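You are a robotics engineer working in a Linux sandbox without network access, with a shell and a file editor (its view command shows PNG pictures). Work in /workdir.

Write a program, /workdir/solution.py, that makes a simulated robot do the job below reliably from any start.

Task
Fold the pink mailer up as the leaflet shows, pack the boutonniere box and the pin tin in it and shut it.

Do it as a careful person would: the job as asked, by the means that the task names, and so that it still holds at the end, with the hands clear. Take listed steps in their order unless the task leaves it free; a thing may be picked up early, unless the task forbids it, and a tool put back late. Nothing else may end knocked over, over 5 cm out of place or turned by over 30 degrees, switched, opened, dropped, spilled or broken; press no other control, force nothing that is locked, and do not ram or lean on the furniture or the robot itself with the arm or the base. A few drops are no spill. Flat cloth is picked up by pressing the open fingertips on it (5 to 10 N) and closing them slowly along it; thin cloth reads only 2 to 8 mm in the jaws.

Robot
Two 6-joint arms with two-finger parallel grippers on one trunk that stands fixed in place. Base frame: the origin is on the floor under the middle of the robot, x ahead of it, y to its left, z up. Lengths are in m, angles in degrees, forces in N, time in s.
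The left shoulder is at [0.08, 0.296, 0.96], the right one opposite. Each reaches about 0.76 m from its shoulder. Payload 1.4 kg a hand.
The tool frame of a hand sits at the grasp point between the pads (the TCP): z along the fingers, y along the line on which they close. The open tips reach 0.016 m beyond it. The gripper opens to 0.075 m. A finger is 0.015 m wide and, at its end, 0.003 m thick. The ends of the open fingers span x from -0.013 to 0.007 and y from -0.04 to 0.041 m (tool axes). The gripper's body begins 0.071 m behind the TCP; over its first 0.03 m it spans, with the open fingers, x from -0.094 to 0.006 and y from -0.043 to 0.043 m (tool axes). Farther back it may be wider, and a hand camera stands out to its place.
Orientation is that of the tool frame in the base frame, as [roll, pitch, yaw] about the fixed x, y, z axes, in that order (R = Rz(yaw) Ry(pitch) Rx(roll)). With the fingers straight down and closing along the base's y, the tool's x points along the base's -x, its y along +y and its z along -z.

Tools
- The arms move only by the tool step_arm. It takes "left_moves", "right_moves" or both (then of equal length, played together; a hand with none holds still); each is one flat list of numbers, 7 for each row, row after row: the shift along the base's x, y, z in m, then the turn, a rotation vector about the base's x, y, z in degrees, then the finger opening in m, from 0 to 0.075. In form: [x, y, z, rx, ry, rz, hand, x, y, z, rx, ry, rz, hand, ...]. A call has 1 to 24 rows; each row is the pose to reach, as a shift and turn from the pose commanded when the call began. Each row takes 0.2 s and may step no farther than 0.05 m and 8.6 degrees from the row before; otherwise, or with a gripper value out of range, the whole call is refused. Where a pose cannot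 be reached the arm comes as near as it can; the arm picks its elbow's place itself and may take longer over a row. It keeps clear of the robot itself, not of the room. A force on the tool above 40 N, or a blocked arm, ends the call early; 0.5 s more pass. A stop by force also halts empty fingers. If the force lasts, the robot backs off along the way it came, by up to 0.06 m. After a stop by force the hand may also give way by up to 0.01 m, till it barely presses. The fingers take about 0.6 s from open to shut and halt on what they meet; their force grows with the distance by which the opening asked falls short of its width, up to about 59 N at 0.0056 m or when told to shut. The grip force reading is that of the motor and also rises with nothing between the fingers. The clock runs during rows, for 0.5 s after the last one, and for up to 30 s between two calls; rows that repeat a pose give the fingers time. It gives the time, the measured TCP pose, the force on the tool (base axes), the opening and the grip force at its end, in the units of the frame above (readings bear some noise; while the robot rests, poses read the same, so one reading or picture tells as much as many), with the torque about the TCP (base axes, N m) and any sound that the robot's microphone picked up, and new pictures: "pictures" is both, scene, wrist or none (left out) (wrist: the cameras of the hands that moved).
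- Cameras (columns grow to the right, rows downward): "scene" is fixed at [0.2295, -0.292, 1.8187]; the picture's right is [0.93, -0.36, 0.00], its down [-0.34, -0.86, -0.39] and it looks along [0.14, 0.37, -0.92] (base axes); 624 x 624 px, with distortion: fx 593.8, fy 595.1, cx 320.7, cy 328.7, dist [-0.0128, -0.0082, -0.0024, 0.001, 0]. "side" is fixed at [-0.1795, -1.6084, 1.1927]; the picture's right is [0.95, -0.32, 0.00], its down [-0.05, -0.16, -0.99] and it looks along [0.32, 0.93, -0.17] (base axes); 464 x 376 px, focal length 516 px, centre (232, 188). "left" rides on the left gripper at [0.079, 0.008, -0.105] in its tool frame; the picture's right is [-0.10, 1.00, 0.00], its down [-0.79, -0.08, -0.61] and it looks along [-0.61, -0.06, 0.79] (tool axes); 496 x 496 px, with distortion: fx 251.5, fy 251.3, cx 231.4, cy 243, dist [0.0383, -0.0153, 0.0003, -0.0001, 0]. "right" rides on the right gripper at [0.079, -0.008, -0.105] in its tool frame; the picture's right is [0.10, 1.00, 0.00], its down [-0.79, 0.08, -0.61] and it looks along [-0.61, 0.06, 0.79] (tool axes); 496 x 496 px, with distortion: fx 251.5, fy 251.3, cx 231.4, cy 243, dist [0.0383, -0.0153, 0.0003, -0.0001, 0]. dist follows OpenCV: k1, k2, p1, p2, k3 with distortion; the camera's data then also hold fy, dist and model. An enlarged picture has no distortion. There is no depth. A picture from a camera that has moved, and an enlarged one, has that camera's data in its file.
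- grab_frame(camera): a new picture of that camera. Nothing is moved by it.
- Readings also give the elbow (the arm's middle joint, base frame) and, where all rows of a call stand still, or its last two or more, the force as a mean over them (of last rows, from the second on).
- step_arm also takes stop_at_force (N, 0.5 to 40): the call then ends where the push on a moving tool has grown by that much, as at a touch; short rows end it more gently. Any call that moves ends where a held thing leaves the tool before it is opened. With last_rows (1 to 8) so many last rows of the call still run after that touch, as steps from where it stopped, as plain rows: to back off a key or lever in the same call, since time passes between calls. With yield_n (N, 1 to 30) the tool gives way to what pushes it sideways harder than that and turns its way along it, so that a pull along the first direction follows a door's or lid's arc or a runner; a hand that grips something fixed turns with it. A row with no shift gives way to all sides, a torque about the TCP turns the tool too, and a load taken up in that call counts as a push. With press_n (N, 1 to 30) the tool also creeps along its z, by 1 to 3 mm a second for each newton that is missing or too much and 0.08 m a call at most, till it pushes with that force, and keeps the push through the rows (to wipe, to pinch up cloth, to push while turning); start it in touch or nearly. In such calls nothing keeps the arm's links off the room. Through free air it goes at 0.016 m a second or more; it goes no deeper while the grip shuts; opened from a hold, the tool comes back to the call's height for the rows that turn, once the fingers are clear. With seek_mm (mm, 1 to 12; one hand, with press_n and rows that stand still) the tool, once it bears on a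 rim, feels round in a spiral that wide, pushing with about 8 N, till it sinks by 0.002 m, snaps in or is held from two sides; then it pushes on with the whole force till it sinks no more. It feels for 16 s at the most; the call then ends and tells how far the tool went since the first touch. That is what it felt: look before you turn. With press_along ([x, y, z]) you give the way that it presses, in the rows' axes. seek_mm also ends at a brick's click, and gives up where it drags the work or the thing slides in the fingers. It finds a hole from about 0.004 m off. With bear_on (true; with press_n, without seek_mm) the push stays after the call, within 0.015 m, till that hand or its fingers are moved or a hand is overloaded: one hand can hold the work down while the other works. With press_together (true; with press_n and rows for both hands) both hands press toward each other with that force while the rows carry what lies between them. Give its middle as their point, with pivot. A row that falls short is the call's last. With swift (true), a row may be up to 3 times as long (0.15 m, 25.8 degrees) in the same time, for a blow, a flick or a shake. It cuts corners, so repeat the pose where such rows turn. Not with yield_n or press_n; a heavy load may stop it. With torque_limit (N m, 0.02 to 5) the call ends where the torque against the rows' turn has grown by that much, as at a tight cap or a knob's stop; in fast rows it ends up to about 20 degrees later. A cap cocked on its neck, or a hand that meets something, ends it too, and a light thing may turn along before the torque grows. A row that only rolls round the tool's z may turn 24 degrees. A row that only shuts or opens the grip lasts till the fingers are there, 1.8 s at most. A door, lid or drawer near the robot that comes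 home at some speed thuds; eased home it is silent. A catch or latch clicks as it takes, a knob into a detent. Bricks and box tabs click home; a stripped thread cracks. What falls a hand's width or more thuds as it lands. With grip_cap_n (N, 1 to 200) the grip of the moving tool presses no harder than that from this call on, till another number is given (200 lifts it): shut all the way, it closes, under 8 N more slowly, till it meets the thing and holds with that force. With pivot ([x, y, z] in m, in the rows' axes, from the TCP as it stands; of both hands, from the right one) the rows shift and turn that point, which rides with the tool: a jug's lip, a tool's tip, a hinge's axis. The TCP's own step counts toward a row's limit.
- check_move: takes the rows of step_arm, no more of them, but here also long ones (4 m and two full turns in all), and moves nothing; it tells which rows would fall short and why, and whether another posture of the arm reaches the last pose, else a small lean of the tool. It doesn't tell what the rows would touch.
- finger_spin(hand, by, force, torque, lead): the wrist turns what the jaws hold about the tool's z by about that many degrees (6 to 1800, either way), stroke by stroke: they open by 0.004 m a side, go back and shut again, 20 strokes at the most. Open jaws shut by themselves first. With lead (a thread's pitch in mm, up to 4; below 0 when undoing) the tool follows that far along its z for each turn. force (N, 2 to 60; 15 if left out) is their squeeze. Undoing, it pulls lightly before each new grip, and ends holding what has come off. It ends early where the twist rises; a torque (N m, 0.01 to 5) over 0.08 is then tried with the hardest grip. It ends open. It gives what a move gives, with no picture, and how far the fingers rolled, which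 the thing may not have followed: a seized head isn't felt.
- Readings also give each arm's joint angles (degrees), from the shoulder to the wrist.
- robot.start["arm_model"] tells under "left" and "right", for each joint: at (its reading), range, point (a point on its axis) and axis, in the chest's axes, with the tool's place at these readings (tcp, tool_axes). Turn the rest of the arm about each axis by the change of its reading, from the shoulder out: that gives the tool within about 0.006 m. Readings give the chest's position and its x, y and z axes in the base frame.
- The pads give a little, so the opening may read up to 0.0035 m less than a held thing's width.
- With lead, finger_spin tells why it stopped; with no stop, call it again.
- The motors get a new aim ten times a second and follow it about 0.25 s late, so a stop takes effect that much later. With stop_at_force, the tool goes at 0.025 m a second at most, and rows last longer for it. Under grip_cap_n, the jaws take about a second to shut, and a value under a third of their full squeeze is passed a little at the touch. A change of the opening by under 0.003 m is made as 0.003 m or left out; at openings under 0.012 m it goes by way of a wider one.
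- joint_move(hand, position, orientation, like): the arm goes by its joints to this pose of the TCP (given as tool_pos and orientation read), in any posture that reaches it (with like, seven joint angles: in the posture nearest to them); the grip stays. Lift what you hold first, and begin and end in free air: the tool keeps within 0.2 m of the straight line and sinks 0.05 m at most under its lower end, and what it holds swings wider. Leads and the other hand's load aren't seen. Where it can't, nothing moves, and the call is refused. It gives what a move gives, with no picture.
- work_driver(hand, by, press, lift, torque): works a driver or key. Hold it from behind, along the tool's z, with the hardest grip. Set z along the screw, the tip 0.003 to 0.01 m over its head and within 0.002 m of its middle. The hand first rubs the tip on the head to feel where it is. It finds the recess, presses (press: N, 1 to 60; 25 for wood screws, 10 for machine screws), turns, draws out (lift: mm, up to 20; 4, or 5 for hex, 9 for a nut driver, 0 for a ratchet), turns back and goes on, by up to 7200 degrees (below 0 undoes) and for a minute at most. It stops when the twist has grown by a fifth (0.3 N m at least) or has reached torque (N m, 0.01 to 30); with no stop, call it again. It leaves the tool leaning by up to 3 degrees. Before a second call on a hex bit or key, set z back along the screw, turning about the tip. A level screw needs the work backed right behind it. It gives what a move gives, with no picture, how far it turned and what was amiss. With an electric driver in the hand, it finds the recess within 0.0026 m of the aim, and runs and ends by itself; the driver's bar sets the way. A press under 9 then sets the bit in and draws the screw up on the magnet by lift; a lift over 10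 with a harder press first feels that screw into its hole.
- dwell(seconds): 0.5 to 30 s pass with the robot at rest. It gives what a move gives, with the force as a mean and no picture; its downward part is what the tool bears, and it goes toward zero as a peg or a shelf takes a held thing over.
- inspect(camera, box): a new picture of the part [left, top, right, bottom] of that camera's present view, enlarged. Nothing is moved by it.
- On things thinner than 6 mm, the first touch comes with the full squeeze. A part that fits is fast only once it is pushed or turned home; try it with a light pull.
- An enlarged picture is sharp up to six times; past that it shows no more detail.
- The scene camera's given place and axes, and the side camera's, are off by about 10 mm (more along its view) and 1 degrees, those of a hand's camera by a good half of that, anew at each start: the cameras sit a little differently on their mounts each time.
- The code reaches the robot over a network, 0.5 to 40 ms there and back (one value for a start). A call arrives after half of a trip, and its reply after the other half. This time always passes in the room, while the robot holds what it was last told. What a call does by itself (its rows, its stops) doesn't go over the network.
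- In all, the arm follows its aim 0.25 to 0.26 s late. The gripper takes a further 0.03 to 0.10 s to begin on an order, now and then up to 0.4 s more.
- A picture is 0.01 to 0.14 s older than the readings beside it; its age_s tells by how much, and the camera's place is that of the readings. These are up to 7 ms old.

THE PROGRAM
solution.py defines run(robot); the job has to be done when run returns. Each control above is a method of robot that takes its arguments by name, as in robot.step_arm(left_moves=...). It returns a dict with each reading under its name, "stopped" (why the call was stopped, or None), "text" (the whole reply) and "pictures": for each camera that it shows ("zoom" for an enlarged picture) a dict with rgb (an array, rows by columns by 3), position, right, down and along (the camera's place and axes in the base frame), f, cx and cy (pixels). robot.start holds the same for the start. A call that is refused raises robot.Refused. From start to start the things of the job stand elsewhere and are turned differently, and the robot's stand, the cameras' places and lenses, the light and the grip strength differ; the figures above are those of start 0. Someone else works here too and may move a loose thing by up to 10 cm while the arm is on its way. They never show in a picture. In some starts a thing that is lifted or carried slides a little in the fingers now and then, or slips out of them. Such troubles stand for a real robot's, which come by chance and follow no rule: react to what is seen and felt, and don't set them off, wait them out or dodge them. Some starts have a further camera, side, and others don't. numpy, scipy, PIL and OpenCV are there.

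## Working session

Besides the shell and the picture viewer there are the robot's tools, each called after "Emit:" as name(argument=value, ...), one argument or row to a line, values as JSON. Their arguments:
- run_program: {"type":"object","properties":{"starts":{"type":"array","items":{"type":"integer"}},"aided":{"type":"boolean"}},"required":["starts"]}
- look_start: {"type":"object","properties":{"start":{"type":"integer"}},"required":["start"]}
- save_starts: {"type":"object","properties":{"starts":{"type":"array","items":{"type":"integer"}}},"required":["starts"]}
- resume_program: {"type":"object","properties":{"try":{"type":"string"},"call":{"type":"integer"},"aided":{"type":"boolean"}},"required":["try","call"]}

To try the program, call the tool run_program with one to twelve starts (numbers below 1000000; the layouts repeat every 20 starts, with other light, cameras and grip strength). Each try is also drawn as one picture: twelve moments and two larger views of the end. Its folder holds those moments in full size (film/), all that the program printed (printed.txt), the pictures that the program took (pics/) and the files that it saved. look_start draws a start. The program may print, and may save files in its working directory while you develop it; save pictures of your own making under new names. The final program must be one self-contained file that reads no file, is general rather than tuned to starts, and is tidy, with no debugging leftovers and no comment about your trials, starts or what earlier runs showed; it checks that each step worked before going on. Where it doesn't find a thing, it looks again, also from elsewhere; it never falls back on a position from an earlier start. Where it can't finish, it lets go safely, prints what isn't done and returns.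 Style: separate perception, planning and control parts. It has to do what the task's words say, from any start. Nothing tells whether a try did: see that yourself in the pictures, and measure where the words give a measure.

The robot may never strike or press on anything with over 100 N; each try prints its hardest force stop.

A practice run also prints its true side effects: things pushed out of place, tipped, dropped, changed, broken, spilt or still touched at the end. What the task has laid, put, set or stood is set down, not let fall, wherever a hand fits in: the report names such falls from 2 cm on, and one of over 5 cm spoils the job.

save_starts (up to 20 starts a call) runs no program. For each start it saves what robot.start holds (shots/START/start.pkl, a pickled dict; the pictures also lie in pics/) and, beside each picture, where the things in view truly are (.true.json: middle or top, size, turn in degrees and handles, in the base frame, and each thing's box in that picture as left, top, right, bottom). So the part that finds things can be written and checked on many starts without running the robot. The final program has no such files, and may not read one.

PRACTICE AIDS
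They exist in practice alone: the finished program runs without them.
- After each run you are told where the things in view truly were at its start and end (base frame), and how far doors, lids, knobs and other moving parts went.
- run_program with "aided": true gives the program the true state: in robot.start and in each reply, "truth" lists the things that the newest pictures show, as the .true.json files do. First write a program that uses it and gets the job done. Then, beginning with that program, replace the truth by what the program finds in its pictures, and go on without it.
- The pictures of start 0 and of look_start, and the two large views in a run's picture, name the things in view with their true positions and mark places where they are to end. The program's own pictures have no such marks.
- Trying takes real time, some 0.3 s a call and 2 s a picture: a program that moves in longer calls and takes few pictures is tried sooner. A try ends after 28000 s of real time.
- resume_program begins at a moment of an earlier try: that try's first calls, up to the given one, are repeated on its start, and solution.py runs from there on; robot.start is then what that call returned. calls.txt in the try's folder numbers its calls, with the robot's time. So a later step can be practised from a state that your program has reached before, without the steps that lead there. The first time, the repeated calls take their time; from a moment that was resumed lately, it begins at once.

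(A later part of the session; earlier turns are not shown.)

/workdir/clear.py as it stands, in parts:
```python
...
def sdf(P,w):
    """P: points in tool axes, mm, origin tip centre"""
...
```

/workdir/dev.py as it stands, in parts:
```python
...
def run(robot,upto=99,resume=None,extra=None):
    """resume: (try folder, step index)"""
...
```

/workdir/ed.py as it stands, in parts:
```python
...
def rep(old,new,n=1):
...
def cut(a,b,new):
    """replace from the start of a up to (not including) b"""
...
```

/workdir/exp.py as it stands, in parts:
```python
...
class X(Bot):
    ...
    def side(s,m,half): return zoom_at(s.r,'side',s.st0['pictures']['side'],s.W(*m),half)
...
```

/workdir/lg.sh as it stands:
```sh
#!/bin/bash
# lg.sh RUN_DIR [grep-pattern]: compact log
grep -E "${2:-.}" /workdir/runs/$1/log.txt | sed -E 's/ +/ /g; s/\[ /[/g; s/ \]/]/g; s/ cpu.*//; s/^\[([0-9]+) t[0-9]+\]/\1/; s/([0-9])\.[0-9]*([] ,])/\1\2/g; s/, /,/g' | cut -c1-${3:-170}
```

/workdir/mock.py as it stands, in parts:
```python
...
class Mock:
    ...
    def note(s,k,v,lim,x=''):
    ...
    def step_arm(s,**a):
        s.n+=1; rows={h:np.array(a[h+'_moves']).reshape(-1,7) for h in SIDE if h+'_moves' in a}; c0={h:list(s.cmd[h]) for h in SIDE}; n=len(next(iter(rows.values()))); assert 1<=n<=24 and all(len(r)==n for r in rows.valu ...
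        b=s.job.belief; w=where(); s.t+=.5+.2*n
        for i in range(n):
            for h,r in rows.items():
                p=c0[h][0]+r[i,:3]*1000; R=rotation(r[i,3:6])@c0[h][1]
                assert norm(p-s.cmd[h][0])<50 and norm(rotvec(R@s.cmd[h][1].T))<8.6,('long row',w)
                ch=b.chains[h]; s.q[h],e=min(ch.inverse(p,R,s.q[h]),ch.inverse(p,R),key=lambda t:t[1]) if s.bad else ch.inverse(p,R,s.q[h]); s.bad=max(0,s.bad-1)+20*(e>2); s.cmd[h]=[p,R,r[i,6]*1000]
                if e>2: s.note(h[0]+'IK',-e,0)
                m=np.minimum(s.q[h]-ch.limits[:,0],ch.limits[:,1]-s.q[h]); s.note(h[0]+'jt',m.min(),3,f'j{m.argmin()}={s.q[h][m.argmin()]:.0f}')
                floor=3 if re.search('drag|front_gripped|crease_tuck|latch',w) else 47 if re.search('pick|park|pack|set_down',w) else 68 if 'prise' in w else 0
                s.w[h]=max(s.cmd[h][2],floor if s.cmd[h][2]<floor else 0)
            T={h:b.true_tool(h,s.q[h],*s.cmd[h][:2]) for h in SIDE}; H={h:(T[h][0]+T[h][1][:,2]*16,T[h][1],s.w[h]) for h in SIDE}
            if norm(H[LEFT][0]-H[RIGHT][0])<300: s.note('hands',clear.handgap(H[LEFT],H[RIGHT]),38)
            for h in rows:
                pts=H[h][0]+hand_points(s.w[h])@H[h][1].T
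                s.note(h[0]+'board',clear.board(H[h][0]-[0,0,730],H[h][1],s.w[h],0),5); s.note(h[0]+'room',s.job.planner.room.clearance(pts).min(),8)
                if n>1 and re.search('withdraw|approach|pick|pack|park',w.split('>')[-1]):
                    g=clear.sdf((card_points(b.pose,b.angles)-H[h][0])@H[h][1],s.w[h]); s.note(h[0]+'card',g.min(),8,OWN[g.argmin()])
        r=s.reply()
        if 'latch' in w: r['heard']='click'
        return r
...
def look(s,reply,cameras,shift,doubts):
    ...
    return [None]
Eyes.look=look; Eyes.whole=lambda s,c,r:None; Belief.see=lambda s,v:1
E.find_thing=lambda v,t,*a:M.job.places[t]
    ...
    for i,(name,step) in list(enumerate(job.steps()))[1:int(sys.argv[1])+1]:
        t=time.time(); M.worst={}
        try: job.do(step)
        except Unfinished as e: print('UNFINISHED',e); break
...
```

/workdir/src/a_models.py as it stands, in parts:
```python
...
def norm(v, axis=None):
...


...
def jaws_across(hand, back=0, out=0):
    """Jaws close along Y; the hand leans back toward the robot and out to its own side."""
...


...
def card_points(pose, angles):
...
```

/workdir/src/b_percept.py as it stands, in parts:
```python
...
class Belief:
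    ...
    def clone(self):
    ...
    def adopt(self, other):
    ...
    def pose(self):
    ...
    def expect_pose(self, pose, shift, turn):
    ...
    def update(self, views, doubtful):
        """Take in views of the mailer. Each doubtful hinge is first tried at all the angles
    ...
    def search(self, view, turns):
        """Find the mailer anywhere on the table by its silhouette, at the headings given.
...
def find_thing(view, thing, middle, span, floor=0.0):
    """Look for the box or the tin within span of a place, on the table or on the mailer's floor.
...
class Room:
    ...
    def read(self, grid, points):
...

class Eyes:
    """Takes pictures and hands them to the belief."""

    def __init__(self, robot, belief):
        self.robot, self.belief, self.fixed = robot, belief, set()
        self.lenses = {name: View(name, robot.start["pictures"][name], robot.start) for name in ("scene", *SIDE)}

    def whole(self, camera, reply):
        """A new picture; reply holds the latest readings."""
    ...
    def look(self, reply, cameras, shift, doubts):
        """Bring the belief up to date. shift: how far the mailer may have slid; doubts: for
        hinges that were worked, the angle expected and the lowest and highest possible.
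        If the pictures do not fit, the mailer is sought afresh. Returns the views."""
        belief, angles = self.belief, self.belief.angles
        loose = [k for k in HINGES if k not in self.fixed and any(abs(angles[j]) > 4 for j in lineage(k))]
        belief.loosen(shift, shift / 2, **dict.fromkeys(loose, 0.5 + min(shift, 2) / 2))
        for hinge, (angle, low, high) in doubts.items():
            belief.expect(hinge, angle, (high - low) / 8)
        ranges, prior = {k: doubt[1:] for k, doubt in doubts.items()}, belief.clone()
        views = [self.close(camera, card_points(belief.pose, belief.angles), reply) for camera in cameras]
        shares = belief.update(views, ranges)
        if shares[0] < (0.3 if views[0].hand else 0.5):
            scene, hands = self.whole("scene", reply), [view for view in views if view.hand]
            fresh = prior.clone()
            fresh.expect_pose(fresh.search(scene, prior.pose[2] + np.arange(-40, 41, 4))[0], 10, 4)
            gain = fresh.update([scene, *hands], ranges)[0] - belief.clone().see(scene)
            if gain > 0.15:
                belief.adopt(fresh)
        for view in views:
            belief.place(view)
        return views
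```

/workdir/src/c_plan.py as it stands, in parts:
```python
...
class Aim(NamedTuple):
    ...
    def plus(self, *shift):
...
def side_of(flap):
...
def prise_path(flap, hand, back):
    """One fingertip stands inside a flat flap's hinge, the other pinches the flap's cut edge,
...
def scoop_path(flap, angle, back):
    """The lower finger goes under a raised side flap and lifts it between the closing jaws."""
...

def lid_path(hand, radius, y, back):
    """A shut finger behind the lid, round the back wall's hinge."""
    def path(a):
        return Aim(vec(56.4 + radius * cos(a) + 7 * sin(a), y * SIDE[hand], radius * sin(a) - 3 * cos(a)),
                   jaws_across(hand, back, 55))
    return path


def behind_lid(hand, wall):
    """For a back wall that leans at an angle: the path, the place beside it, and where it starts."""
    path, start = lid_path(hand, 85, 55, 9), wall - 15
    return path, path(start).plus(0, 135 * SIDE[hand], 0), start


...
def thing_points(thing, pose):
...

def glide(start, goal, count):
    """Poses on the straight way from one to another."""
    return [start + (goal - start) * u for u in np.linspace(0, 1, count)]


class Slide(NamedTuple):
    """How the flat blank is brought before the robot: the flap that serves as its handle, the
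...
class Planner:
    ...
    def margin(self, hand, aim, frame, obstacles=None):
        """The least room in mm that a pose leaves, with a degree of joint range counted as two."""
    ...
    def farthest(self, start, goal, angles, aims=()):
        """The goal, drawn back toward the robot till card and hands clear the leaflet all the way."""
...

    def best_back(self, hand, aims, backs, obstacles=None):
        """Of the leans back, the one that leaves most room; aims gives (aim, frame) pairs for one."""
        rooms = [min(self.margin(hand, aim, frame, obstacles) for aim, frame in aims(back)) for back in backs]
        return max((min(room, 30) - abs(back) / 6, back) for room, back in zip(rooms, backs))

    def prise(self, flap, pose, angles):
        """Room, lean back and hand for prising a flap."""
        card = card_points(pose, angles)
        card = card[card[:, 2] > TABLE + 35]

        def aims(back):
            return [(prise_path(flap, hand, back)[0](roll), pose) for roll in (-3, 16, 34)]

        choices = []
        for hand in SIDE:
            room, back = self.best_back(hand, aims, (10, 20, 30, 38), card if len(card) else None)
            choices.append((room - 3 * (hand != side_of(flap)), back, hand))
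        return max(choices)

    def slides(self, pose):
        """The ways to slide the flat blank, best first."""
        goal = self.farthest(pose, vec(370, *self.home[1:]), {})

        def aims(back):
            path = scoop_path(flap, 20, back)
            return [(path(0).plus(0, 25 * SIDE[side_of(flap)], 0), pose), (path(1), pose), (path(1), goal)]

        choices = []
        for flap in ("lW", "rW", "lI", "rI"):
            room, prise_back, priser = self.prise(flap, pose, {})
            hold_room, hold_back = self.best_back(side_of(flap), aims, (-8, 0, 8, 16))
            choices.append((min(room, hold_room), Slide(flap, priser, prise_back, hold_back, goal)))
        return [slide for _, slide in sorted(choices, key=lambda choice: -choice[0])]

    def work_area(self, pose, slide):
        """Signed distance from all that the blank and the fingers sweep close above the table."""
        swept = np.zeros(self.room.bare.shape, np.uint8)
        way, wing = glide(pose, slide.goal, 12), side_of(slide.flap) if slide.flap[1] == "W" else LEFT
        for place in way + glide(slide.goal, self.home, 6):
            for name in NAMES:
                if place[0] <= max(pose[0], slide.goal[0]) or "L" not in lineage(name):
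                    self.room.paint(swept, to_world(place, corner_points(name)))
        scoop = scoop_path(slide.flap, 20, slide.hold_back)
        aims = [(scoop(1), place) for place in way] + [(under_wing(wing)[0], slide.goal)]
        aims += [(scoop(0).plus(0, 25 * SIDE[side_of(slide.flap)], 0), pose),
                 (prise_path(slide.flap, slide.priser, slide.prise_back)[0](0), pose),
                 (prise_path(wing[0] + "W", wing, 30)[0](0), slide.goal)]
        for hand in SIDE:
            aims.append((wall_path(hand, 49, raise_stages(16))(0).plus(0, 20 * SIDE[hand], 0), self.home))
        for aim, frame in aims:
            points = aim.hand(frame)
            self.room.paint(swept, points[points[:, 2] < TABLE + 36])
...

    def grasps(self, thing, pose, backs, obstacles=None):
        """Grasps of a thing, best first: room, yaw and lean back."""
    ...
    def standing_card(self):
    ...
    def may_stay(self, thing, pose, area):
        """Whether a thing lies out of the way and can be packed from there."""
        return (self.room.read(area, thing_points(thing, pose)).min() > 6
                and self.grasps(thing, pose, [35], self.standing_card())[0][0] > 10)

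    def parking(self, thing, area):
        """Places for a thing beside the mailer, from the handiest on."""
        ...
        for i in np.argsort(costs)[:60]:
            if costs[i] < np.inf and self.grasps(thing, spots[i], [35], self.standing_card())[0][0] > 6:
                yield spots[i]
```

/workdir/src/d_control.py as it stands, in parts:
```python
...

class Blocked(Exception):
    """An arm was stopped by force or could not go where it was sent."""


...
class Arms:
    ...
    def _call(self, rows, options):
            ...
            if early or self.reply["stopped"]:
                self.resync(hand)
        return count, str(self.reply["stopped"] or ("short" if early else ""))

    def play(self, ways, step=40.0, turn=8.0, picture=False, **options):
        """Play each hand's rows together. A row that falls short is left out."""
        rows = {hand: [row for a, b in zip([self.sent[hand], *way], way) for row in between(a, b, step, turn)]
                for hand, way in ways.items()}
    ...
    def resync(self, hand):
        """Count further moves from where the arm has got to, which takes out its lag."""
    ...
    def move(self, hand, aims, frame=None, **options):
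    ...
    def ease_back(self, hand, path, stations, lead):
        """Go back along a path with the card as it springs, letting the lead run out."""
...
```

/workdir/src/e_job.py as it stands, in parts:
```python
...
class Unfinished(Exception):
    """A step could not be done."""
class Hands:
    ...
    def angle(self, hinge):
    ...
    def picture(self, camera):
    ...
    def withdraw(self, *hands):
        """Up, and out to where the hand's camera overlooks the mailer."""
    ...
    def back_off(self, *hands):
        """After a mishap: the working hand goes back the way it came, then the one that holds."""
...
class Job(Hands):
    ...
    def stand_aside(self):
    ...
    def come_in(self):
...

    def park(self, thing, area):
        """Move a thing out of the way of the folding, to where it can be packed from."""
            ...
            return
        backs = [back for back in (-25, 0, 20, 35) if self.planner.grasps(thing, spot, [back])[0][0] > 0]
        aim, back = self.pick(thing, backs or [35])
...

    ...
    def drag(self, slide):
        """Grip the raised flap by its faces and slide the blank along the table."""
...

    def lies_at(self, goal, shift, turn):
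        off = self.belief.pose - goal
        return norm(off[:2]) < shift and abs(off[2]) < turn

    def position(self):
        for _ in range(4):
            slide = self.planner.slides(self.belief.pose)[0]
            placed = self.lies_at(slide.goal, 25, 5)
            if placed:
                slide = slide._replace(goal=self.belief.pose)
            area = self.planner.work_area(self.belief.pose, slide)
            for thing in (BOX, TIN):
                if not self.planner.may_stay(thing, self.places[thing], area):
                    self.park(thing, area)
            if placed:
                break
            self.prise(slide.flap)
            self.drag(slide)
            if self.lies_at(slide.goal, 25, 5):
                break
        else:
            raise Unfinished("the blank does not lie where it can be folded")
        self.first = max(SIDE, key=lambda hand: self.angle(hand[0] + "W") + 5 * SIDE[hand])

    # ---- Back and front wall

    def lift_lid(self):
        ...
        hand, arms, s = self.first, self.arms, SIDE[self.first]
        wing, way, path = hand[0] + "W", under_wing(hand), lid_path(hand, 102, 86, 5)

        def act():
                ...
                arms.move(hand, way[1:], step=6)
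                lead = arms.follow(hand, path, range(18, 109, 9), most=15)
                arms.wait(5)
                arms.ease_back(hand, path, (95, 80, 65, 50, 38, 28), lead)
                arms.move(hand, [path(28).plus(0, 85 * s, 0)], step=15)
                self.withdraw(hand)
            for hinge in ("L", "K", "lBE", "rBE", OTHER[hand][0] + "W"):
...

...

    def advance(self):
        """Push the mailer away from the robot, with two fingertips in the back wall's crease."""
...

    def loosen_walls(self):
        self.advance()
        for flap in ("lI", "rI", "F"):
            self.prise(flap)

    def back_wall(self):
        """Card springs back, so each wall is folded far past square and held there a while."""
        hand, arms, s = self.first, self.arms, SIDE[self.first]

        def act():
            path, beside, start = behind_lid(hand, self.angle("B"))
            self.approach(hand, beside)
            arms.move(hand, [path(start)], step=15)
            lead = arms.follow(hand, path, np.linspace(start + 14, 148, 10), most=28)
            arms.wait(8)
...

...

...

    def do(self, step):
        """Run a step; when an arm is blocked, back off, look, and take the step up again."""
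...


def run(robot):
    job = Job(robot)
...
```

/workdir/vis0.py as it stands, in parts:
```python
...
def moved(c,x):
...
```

View /workdir/v/a.png

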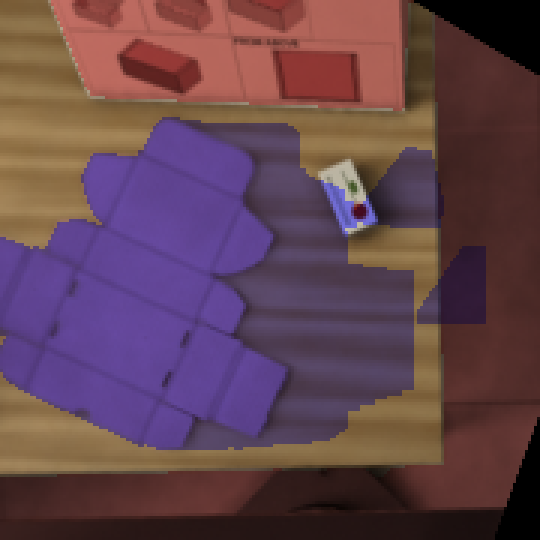

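```bash
cd /workdir; python3 - <<'EOF'
from ed import *
# lid lifting
cut('''def lid_path(hand''','''def behind_lid''','''def lid_path(hand, radius, y, back):
    """A shut finger behind the lid, round the back wall's hinge; it comes inward to y at first."""
    def path(a):
        inward = np.interp(a, [18, 45], y) * SIDE[hand]
        return Aim(vec(56.4 + radius * cos(a) + 7 * sin(a), inward, radius * sin(a) - 3 * cos(a)),
                   jaws_across(hand, back, 55))
    return path


''')
rep("lid_path(hand, 85, 55, 9)","lid_path(hand, 85, (55, 55), 9)")
rep("lid_path(hand, 102, 86, 5)","lid_path(hand, 102, (86, 64), 5)")
rep('''                arms.ease_back(hand, path, (95, 80, 65, 50, 38, 28), lead)
                arms.move(hand, [path(28).plus(0, 85 * s, 0)], step=15)
''','''                arms.ease_back(hand, path, (95, 80, 65, 50, 42, 35, 28), lead)
                arms.move(hand, [path(28).plus(0, 90 * s, 0)], step=15)
''')
rep("range(18, 109, 9), most=15","range(18, 109, 9), most=18")
# slides
cut('''    def prise(self, flap, pose, angles):''','''    def work_area''','''    def prise(self, flap, pose, angles):
        """Room, lean back and hand for prising a flap."""
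        def aims(back):
            return [(prise_path(flap, hand, back)[0](roll), pose) for roll in (-3, 16, 34)]

        choices = []
        for hand in SIDE:
            room, back = self.best_back(hand, aims, (-10, 0, 10, 20, 30, 38), 12, raised(pose, angles))
            choices.append((room - 3 * (hand != side_of(flap)), back, hand))
        return max(choices)

    def slides(self, pose, goal, angles, flaps):
        """The ways to slide the mailer by one of some flaps, each with the room it leaves, best first."""
        def aims(back):
            path = scoop_path(flap, 20, back)
            return [(path(0).plus(0, 25 * SIDE[side_of(flap)], 0), pose), (path(1), pose), (path(1), goal)]

        choices = []
        for flap in flaps:
            room, prise_back, priser = self.prise(flap, pose, angles)
            hold_room, hold_back = self.best_back(side_of(flap), aims, (-8, 0, 8, 16), 4)
            choices.append((min(room, hold_room), Slide(flap, priser, prise_back, hold_back, goal)))
        return sorted(choices, key=lambda choice: -choice[0])

    def arrange(self, pose, places):
        """How to bring the flat blank before the robot, or None if it lies there, and the places to
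        which things must first be moved. The right wing is the last choice, as the box needs that side."""
        goal = self.farthest(pose, vec(370, *self.home[1:]), {})
        placed, plans = near_pose(pose, goal, 25, 5), []
        for room, slide in self.slides(pose, pose if placed else goal, {}, ["lW"] if placed else ["lW", "lI", "rI", "rW"]):
            area = self.work_area(pose, slide)
            moves = {thing: next(self.parking(thing, area), None)
                     for thing, place in places.items() if not self.may_stay(thing, place, area)}
            merit = min(room, 16) - sum(2 if spot is not None else 25 for spot in moves.values()) - 6 * (slide.flap == "rW")
            plans.append((merit, None if placed else slide, {k: v for k, v in moves.items() if v is not None}))
        return max(plans, key=lambda plan: plan[0])[1:]

''')
cut('''    def best_back(self''','''    def prise(self, flap, pose''','''    def best_back(self, hand, aims, backs, liked, obstacles=None):
        """Of the leans back, the one that leaves most room; aims gives (aim, frame) pairs for one."""
        rooms = [min(self.margin(hand, aim, frame, obstacles) for aim, frame in aims(back)) for back in backs]
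        return max((min(room, 30) - abs(back - liked) / 6, back) for room, back in zip(rooms, backs))

''')
rep('''def glide(start''','''def raised(pose, angles):
    """The points of the card that stand up from the table, or None."""
    points = card_points(pose, angles)
    points = points[points[:, 2] > TABLE + 35]
    return points if len(points) else None


def near_pose(pose, goal, shift, turn):
    return norm((pose - goal)[:2]) < shift and abs(pose[2] - goal[2]) < turn


def glide(start''')
rep('''thing_points(thing, pose)).min() > 6
                and self.grasps(thing, pose, [35], self.standing_card())[0][0] > 10)''','''thing_points(thing, pose)).min() > 2
                and self.grasps(thing, pose, [35], self.standing_card())[0][0] > 4)''')
rep("self.standing_card())[0][0] > 6:","self.standing_card())[0][0] > 10:")
cut('''    def park(self, thing, area)''','''        backs = [back for''','''    def park(self, thing, spot):
        """Move a thing out of the way of the folding, to where it can be packed from."""
        hand = thing.packer
''')
cut('''    def lies_at(self''','''    # ---- Back and front wall''','''    def lies_at(self, goal, shift, turn):
        return near_pose(self.belief.pose, goal, shift, turn)

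    def position(self):
        for _ in range(5):
            slide, moves = self.planner.arrange(self.belief.pose, self.places)
            for thing, spot in moves.items():
                self.park(thing, spot)
            if slide is None:
                self.first = max(SIDE, key=lambda hand: self.angle(hand[0] + "W") + 5 * SIDE[hand])
                return
            self.prise(slide.flap)
            self.drag(slide)
            scene = self.picture("scene")
            for thing, place in self.places.items():
                seen = find_thing(scene, thing, place[:2], (120, 120))
                self.places[thing] = place if seen is None else seen
        raise Unfinished("the blank does not lie where it can be folded")

''')
cut('''    def advance(self):''','''    def back_wall(self)''','''    def loosen_walls(self):
        """Prise up the side flaps, slide the mailer farther out now that its lid clears the
        leaflet, and prise up the front wall."""
        for flap in ("lI", "rI"):
            self.prise(flap)
        angles = self.belief.angles
        goal = self.planner.farthest(self.belief.pose, self.planner.home, angles, [behind_lid(self.first, angles["B"])[1]])
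        goal[0] = max(goal[0], 404)
        for _ in range(3):
            if not self.lies_at(goal, 10, 3):
                self.drag(self.planner.slides(self.belief.pose, goal, angles, ("lI", "rI"))[0][1])
        self.prise("F")

''')
rep('''    def arrange(self, pose, places):
        """How to bring the flat blank before the robot, or None if it lies there, and the places to
        which things must first be moved. The right wing is the last choice, as the box needs that side."""
        goal = self.farthest(pose, vec(370, *self.home[1:]), {})
        placed, plans = near_pose(pose, goal, 25, 5), []
        for room, slide in self.slides(pose, pose if placed else goal, {}, ["lW"] if placed else ["lW", "lI", "rI", "rW"]):
''','''    def arrange(self, pose, lifter, places):
        """How to bring the flat blank before the robot, or None if it lies there, and the places to
        which things must first be moved. The right wing is the last choice, as the box needs that side."""
        goal = self.farthest(pose, vec(370, *self.home[1:]), {})
        placed, plans = near_pose(pose, goal, 22, 5), []
        flaps = [lifter[0] + "W"] if placed else ["lW", "lI", "rI", "rW"]
        for room, slide in self.slides(pose, pose if placed else goal, {}, flaps):
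''')
rep('''            slide, moves = self.planner.arrange(self.belief.pose, self.places)
''','''            self.first = max(SIDE, key=lambda hand: self.angle(hand[0] + "W") + 5 * SIDE[hand])
            slide, moves = self.planner.arrange(self.belief.pose, self.first, self.places)
''')
rep('''                self.first = max(SIDE, key=lambda hand: self.angle(hand[0] + "W") + 5 * SIDE[hand])
                return
''','''                return
''')
# settle
rep('''            self.resync(hand)
            self.move(hand, [aim], frame, step=8)

''','''            self.resync(hand)
            self.move(hand, [aim], frame, step=8)
        if norm(aim.tip - self.tip(hand, aim.finger, frame)) > 8:
            raise Blocked("something is in the way")

''')
# search twice, report a lost mailer
rep('''            fresh.expect_pose(fresh.search(scene, prior.pose[2] + np.arange(-40, 41, 4))[0], 10, 4)
            gain = fresh.update([scene, *hands], ranges)[0] - belief.clone().see(scene)
            if gain > 0.15:
                belief.adopt(fresh)
''','''            for turns in (np.arange(-45, 46, 5), np.arange(-6, 7, 2)):
                fresh.expect_pose(fresh.search(scene, fresh.pose[2] + turns)[0], 10, 4)
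            share, before = fresh.update([scene, *hands], ranges)[0], belief.clone().see(scene)
            if share > before + 0.15:
                belief.adopt(fresh)
            elif max(*shares, before) < 0.3:
                belief.adopt(prior)
                raise Lost("the mailer is not where it should be")
''')
rep('''class Eyes:''','''class Mishap(Exception):
    """Something went otherwise than planned; the robot can back off, look and try again."""


class Lost(Mishap):
    """The pictures do not fit the belief."""


class Eyes:''')
rep("class Blocked(Exception)","class Blocked(Mishap)")
cut('''    def do(self, step):''','''def run(robot)''','''    def find_again(self):
        """Look with every hinge in doubt that is not latched; if that fails, with the arms aside."""
        doubts = {k: (a, a - 30, min(a + 20, 120)) for k, a in self.belief.angles.items()
                  if k not in self.eyes.fixed and k[1:] != "T" and abs(a) > 4}
        try:
            self.look(*SIDE, shift=8, **doubts)
        except Lost:
            self.stand_aside()
            try:
                self.look(shift=8, **doubts)
            finally:
                self.come_in()
                self.withdraw(*SIDE)

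    def do(self, step):
        """Run a step; after a mishap, back off, look, and take the step up again."""
        reason = None
        for _ in range(4):
            try:
                if reason and self.planner:
                    self.find_again()
                return step()
            except Mishap as why:
                reason = why
                self.back_off(*SIDE)
        raise Unfinished(reason)


''')
s=open('mock.py').read()
s=s.replace("                if n>1 and","""                if not re.search('pick|pack|park|set_down|draw',w) and s.stage<9:
                    for t,pl in s.job.places.items(): s.note(h[0]+t.name[:3],clear.sdf((thing_points(t,pl)-H[h][0])@H[h][1],s.w[h]).min(),8)
                if n>1 and""").replace("M.worst={}\n        try","M.worst={}; M.stage=i\n        try").replace("Eyes.look=look;","sl0=Job.drag\ndef drag(s,sl): print('  drag',sl[:4],sl.goal); sl0(s,sl)\nJob.drag=drag\nEyes.look=look;")
open('mock.py','w').write(s)
EOF
python3 mock.py 8 runs/060_start{0,1,3,6,8,14,17} 2>&1 | sed "s/, /,/g;s/,''//g;s/  */ /g" | cut -c1-130 | grep -v "^ t " | head -70
```

```text
# runs/060_start0 [391.9 156.1 -24.4] [425. -9. 0.] [ 567.5 -148.5 23.5] [282. 382. 0.]
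 drag ('rI','left',0,-8) [370. -9. 0.]
 left [370. -9. 0.] [ 552. -222. 0.] [282. 382. 0.] cpu4
 drag ('lI','left',30,8) [425. -9. 0.]
 7 ear>act>approach rcard:(8,(-94,-125,47),'rFE') rbou:(3,(78,-172,19))
 7 first_side>ear>act rbou:(3,(14,-87,24))
# runs/060_start1 [408.7 30.2 37.8] [425. -10. 0.] [ 644.5 -190. 79. ] [504. 419.5 0. ]
 draw boutonniere box
 drag ('lW','left',38,8) [370. -10. 0.]
 left [370. -10. 0.] [ 552. -235. 0.] [504. 419.5 0. ] cpu4
 drag ('lI','left',30,8) [425. -10. 0.]
# runs/060_start3 [354.9 -18.7 -4.6] [425. -10. 0.] [ 468. -238. -47.] [483. 356.5 0. ]
 left [354.9 -18.7 -4.6] [ 552. -247. 0.] [483. 356.5 0. ] cpu1
 drag ('lI','left',30,8) [425. -10. 0.]
# runs/060_start6 [432.3 142.2 34. ] [425. -10. 0.] [ 511.5 -127.5 -9. ] [468. 457.5 0. ]
 drag ('lW','left',30,-8) [315. -10. 0.]
 drag ('lI','left',0,0) [370. -10. 0.]
 left [370. -10. 0.] [ 552. -235. 0.] [468. 457.5 0. ] cpu7
 drag ('lI','left',30,8) [425. -10. 0.]
# runs/060_start8 [295.5 -72.8 -1.9] [425. -10. 0.] [ 451.5 -287. -89.5] [496.5 311.5 0. ]
 drag ('lI','left',0,0) [300. -10. 0.]
 left [300. -10. 0.] [ 552. -247. 0.] [552. 287. 0.] cpu5
 drag ('lI','left',10,-8) [410. -10. 0.]
 4 back_wall>act lroom:(-12,(129,123,49))
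# runs/060_start14 [446.5 184.6 -1.5] [425. 19. 0.] [ 587. -103. -6.] [627.5 398.5 0. ]
 drag ('rI','left',10,8) [370. 19. 0.]
 left [370. 19. 0.] [ 552. -194. 0.] [627.5 398.5 0. ] cpu5
 1 position>park>pick rIK:(-21,(148,-284,175))
 drag ('lI','left',30,8) [425. 19. 0.]
 7 ear>act>approach rcard:(8,(-94,-125,47),'rFE') rbou:(3,(78,-172,19))
 7 first_side>ear>act rbou:(3,(14,-87,24))
# runs/060_start17 [241. 10.2 12. ] [425. -10. 0.] [ 455. -163. -42.] [468. 314.5 0. ]
 drag ('lW','left',10,8) [290. -10. 0.]
 left [290. -10. 0.] [ 552. -247. 0.] [552. 287. 0.] cpu5
 2 act>holding>approach rboard:(4,(-25,-24,28))
 2 act>holding>pressing rboard:(1,(-39,-33,-7))
 drag ('lI','left',10,-8) [404. -10. 0.]
 3 loosen_walls>prise>act lboard:(-8,(-12,207,-3)) rboard:(-4,(-6,-207,-2)) rroom:(-8,(-6,-207,-2))
 3 prise>act>approach rroom:(-8,(0,-191,37))
 3 loosen_walls>prise>withdraw rroom:(-4,(0,-191,97))
 4 back_wall>act lroom:(4,(128,123,49))
 5 front_wall>act>approach lboard:(2,(-115,54,43))
 5 front_wall>act lboard:(0,(-115,54,19)) hands:(15,(-1,54,35))
```

```bash
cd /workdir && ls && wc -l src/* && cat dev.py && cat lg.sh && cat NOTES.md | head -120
```

```text
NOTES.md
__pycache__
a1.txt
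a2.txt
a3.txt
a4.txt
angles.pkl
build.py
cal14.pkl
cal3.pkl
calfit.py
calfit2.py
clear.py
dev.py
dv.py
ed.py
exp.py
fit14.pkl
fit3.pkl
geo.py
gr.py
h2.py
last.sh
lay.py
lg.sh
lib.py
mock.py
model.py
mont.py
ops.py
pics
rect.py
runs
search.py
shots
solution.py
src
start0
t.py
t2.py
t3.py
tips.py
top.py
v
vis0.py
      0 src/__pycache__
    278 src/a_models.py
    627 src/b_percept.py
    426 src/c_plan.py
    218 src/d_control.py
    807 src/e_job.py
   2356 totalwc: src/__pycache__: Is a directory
```

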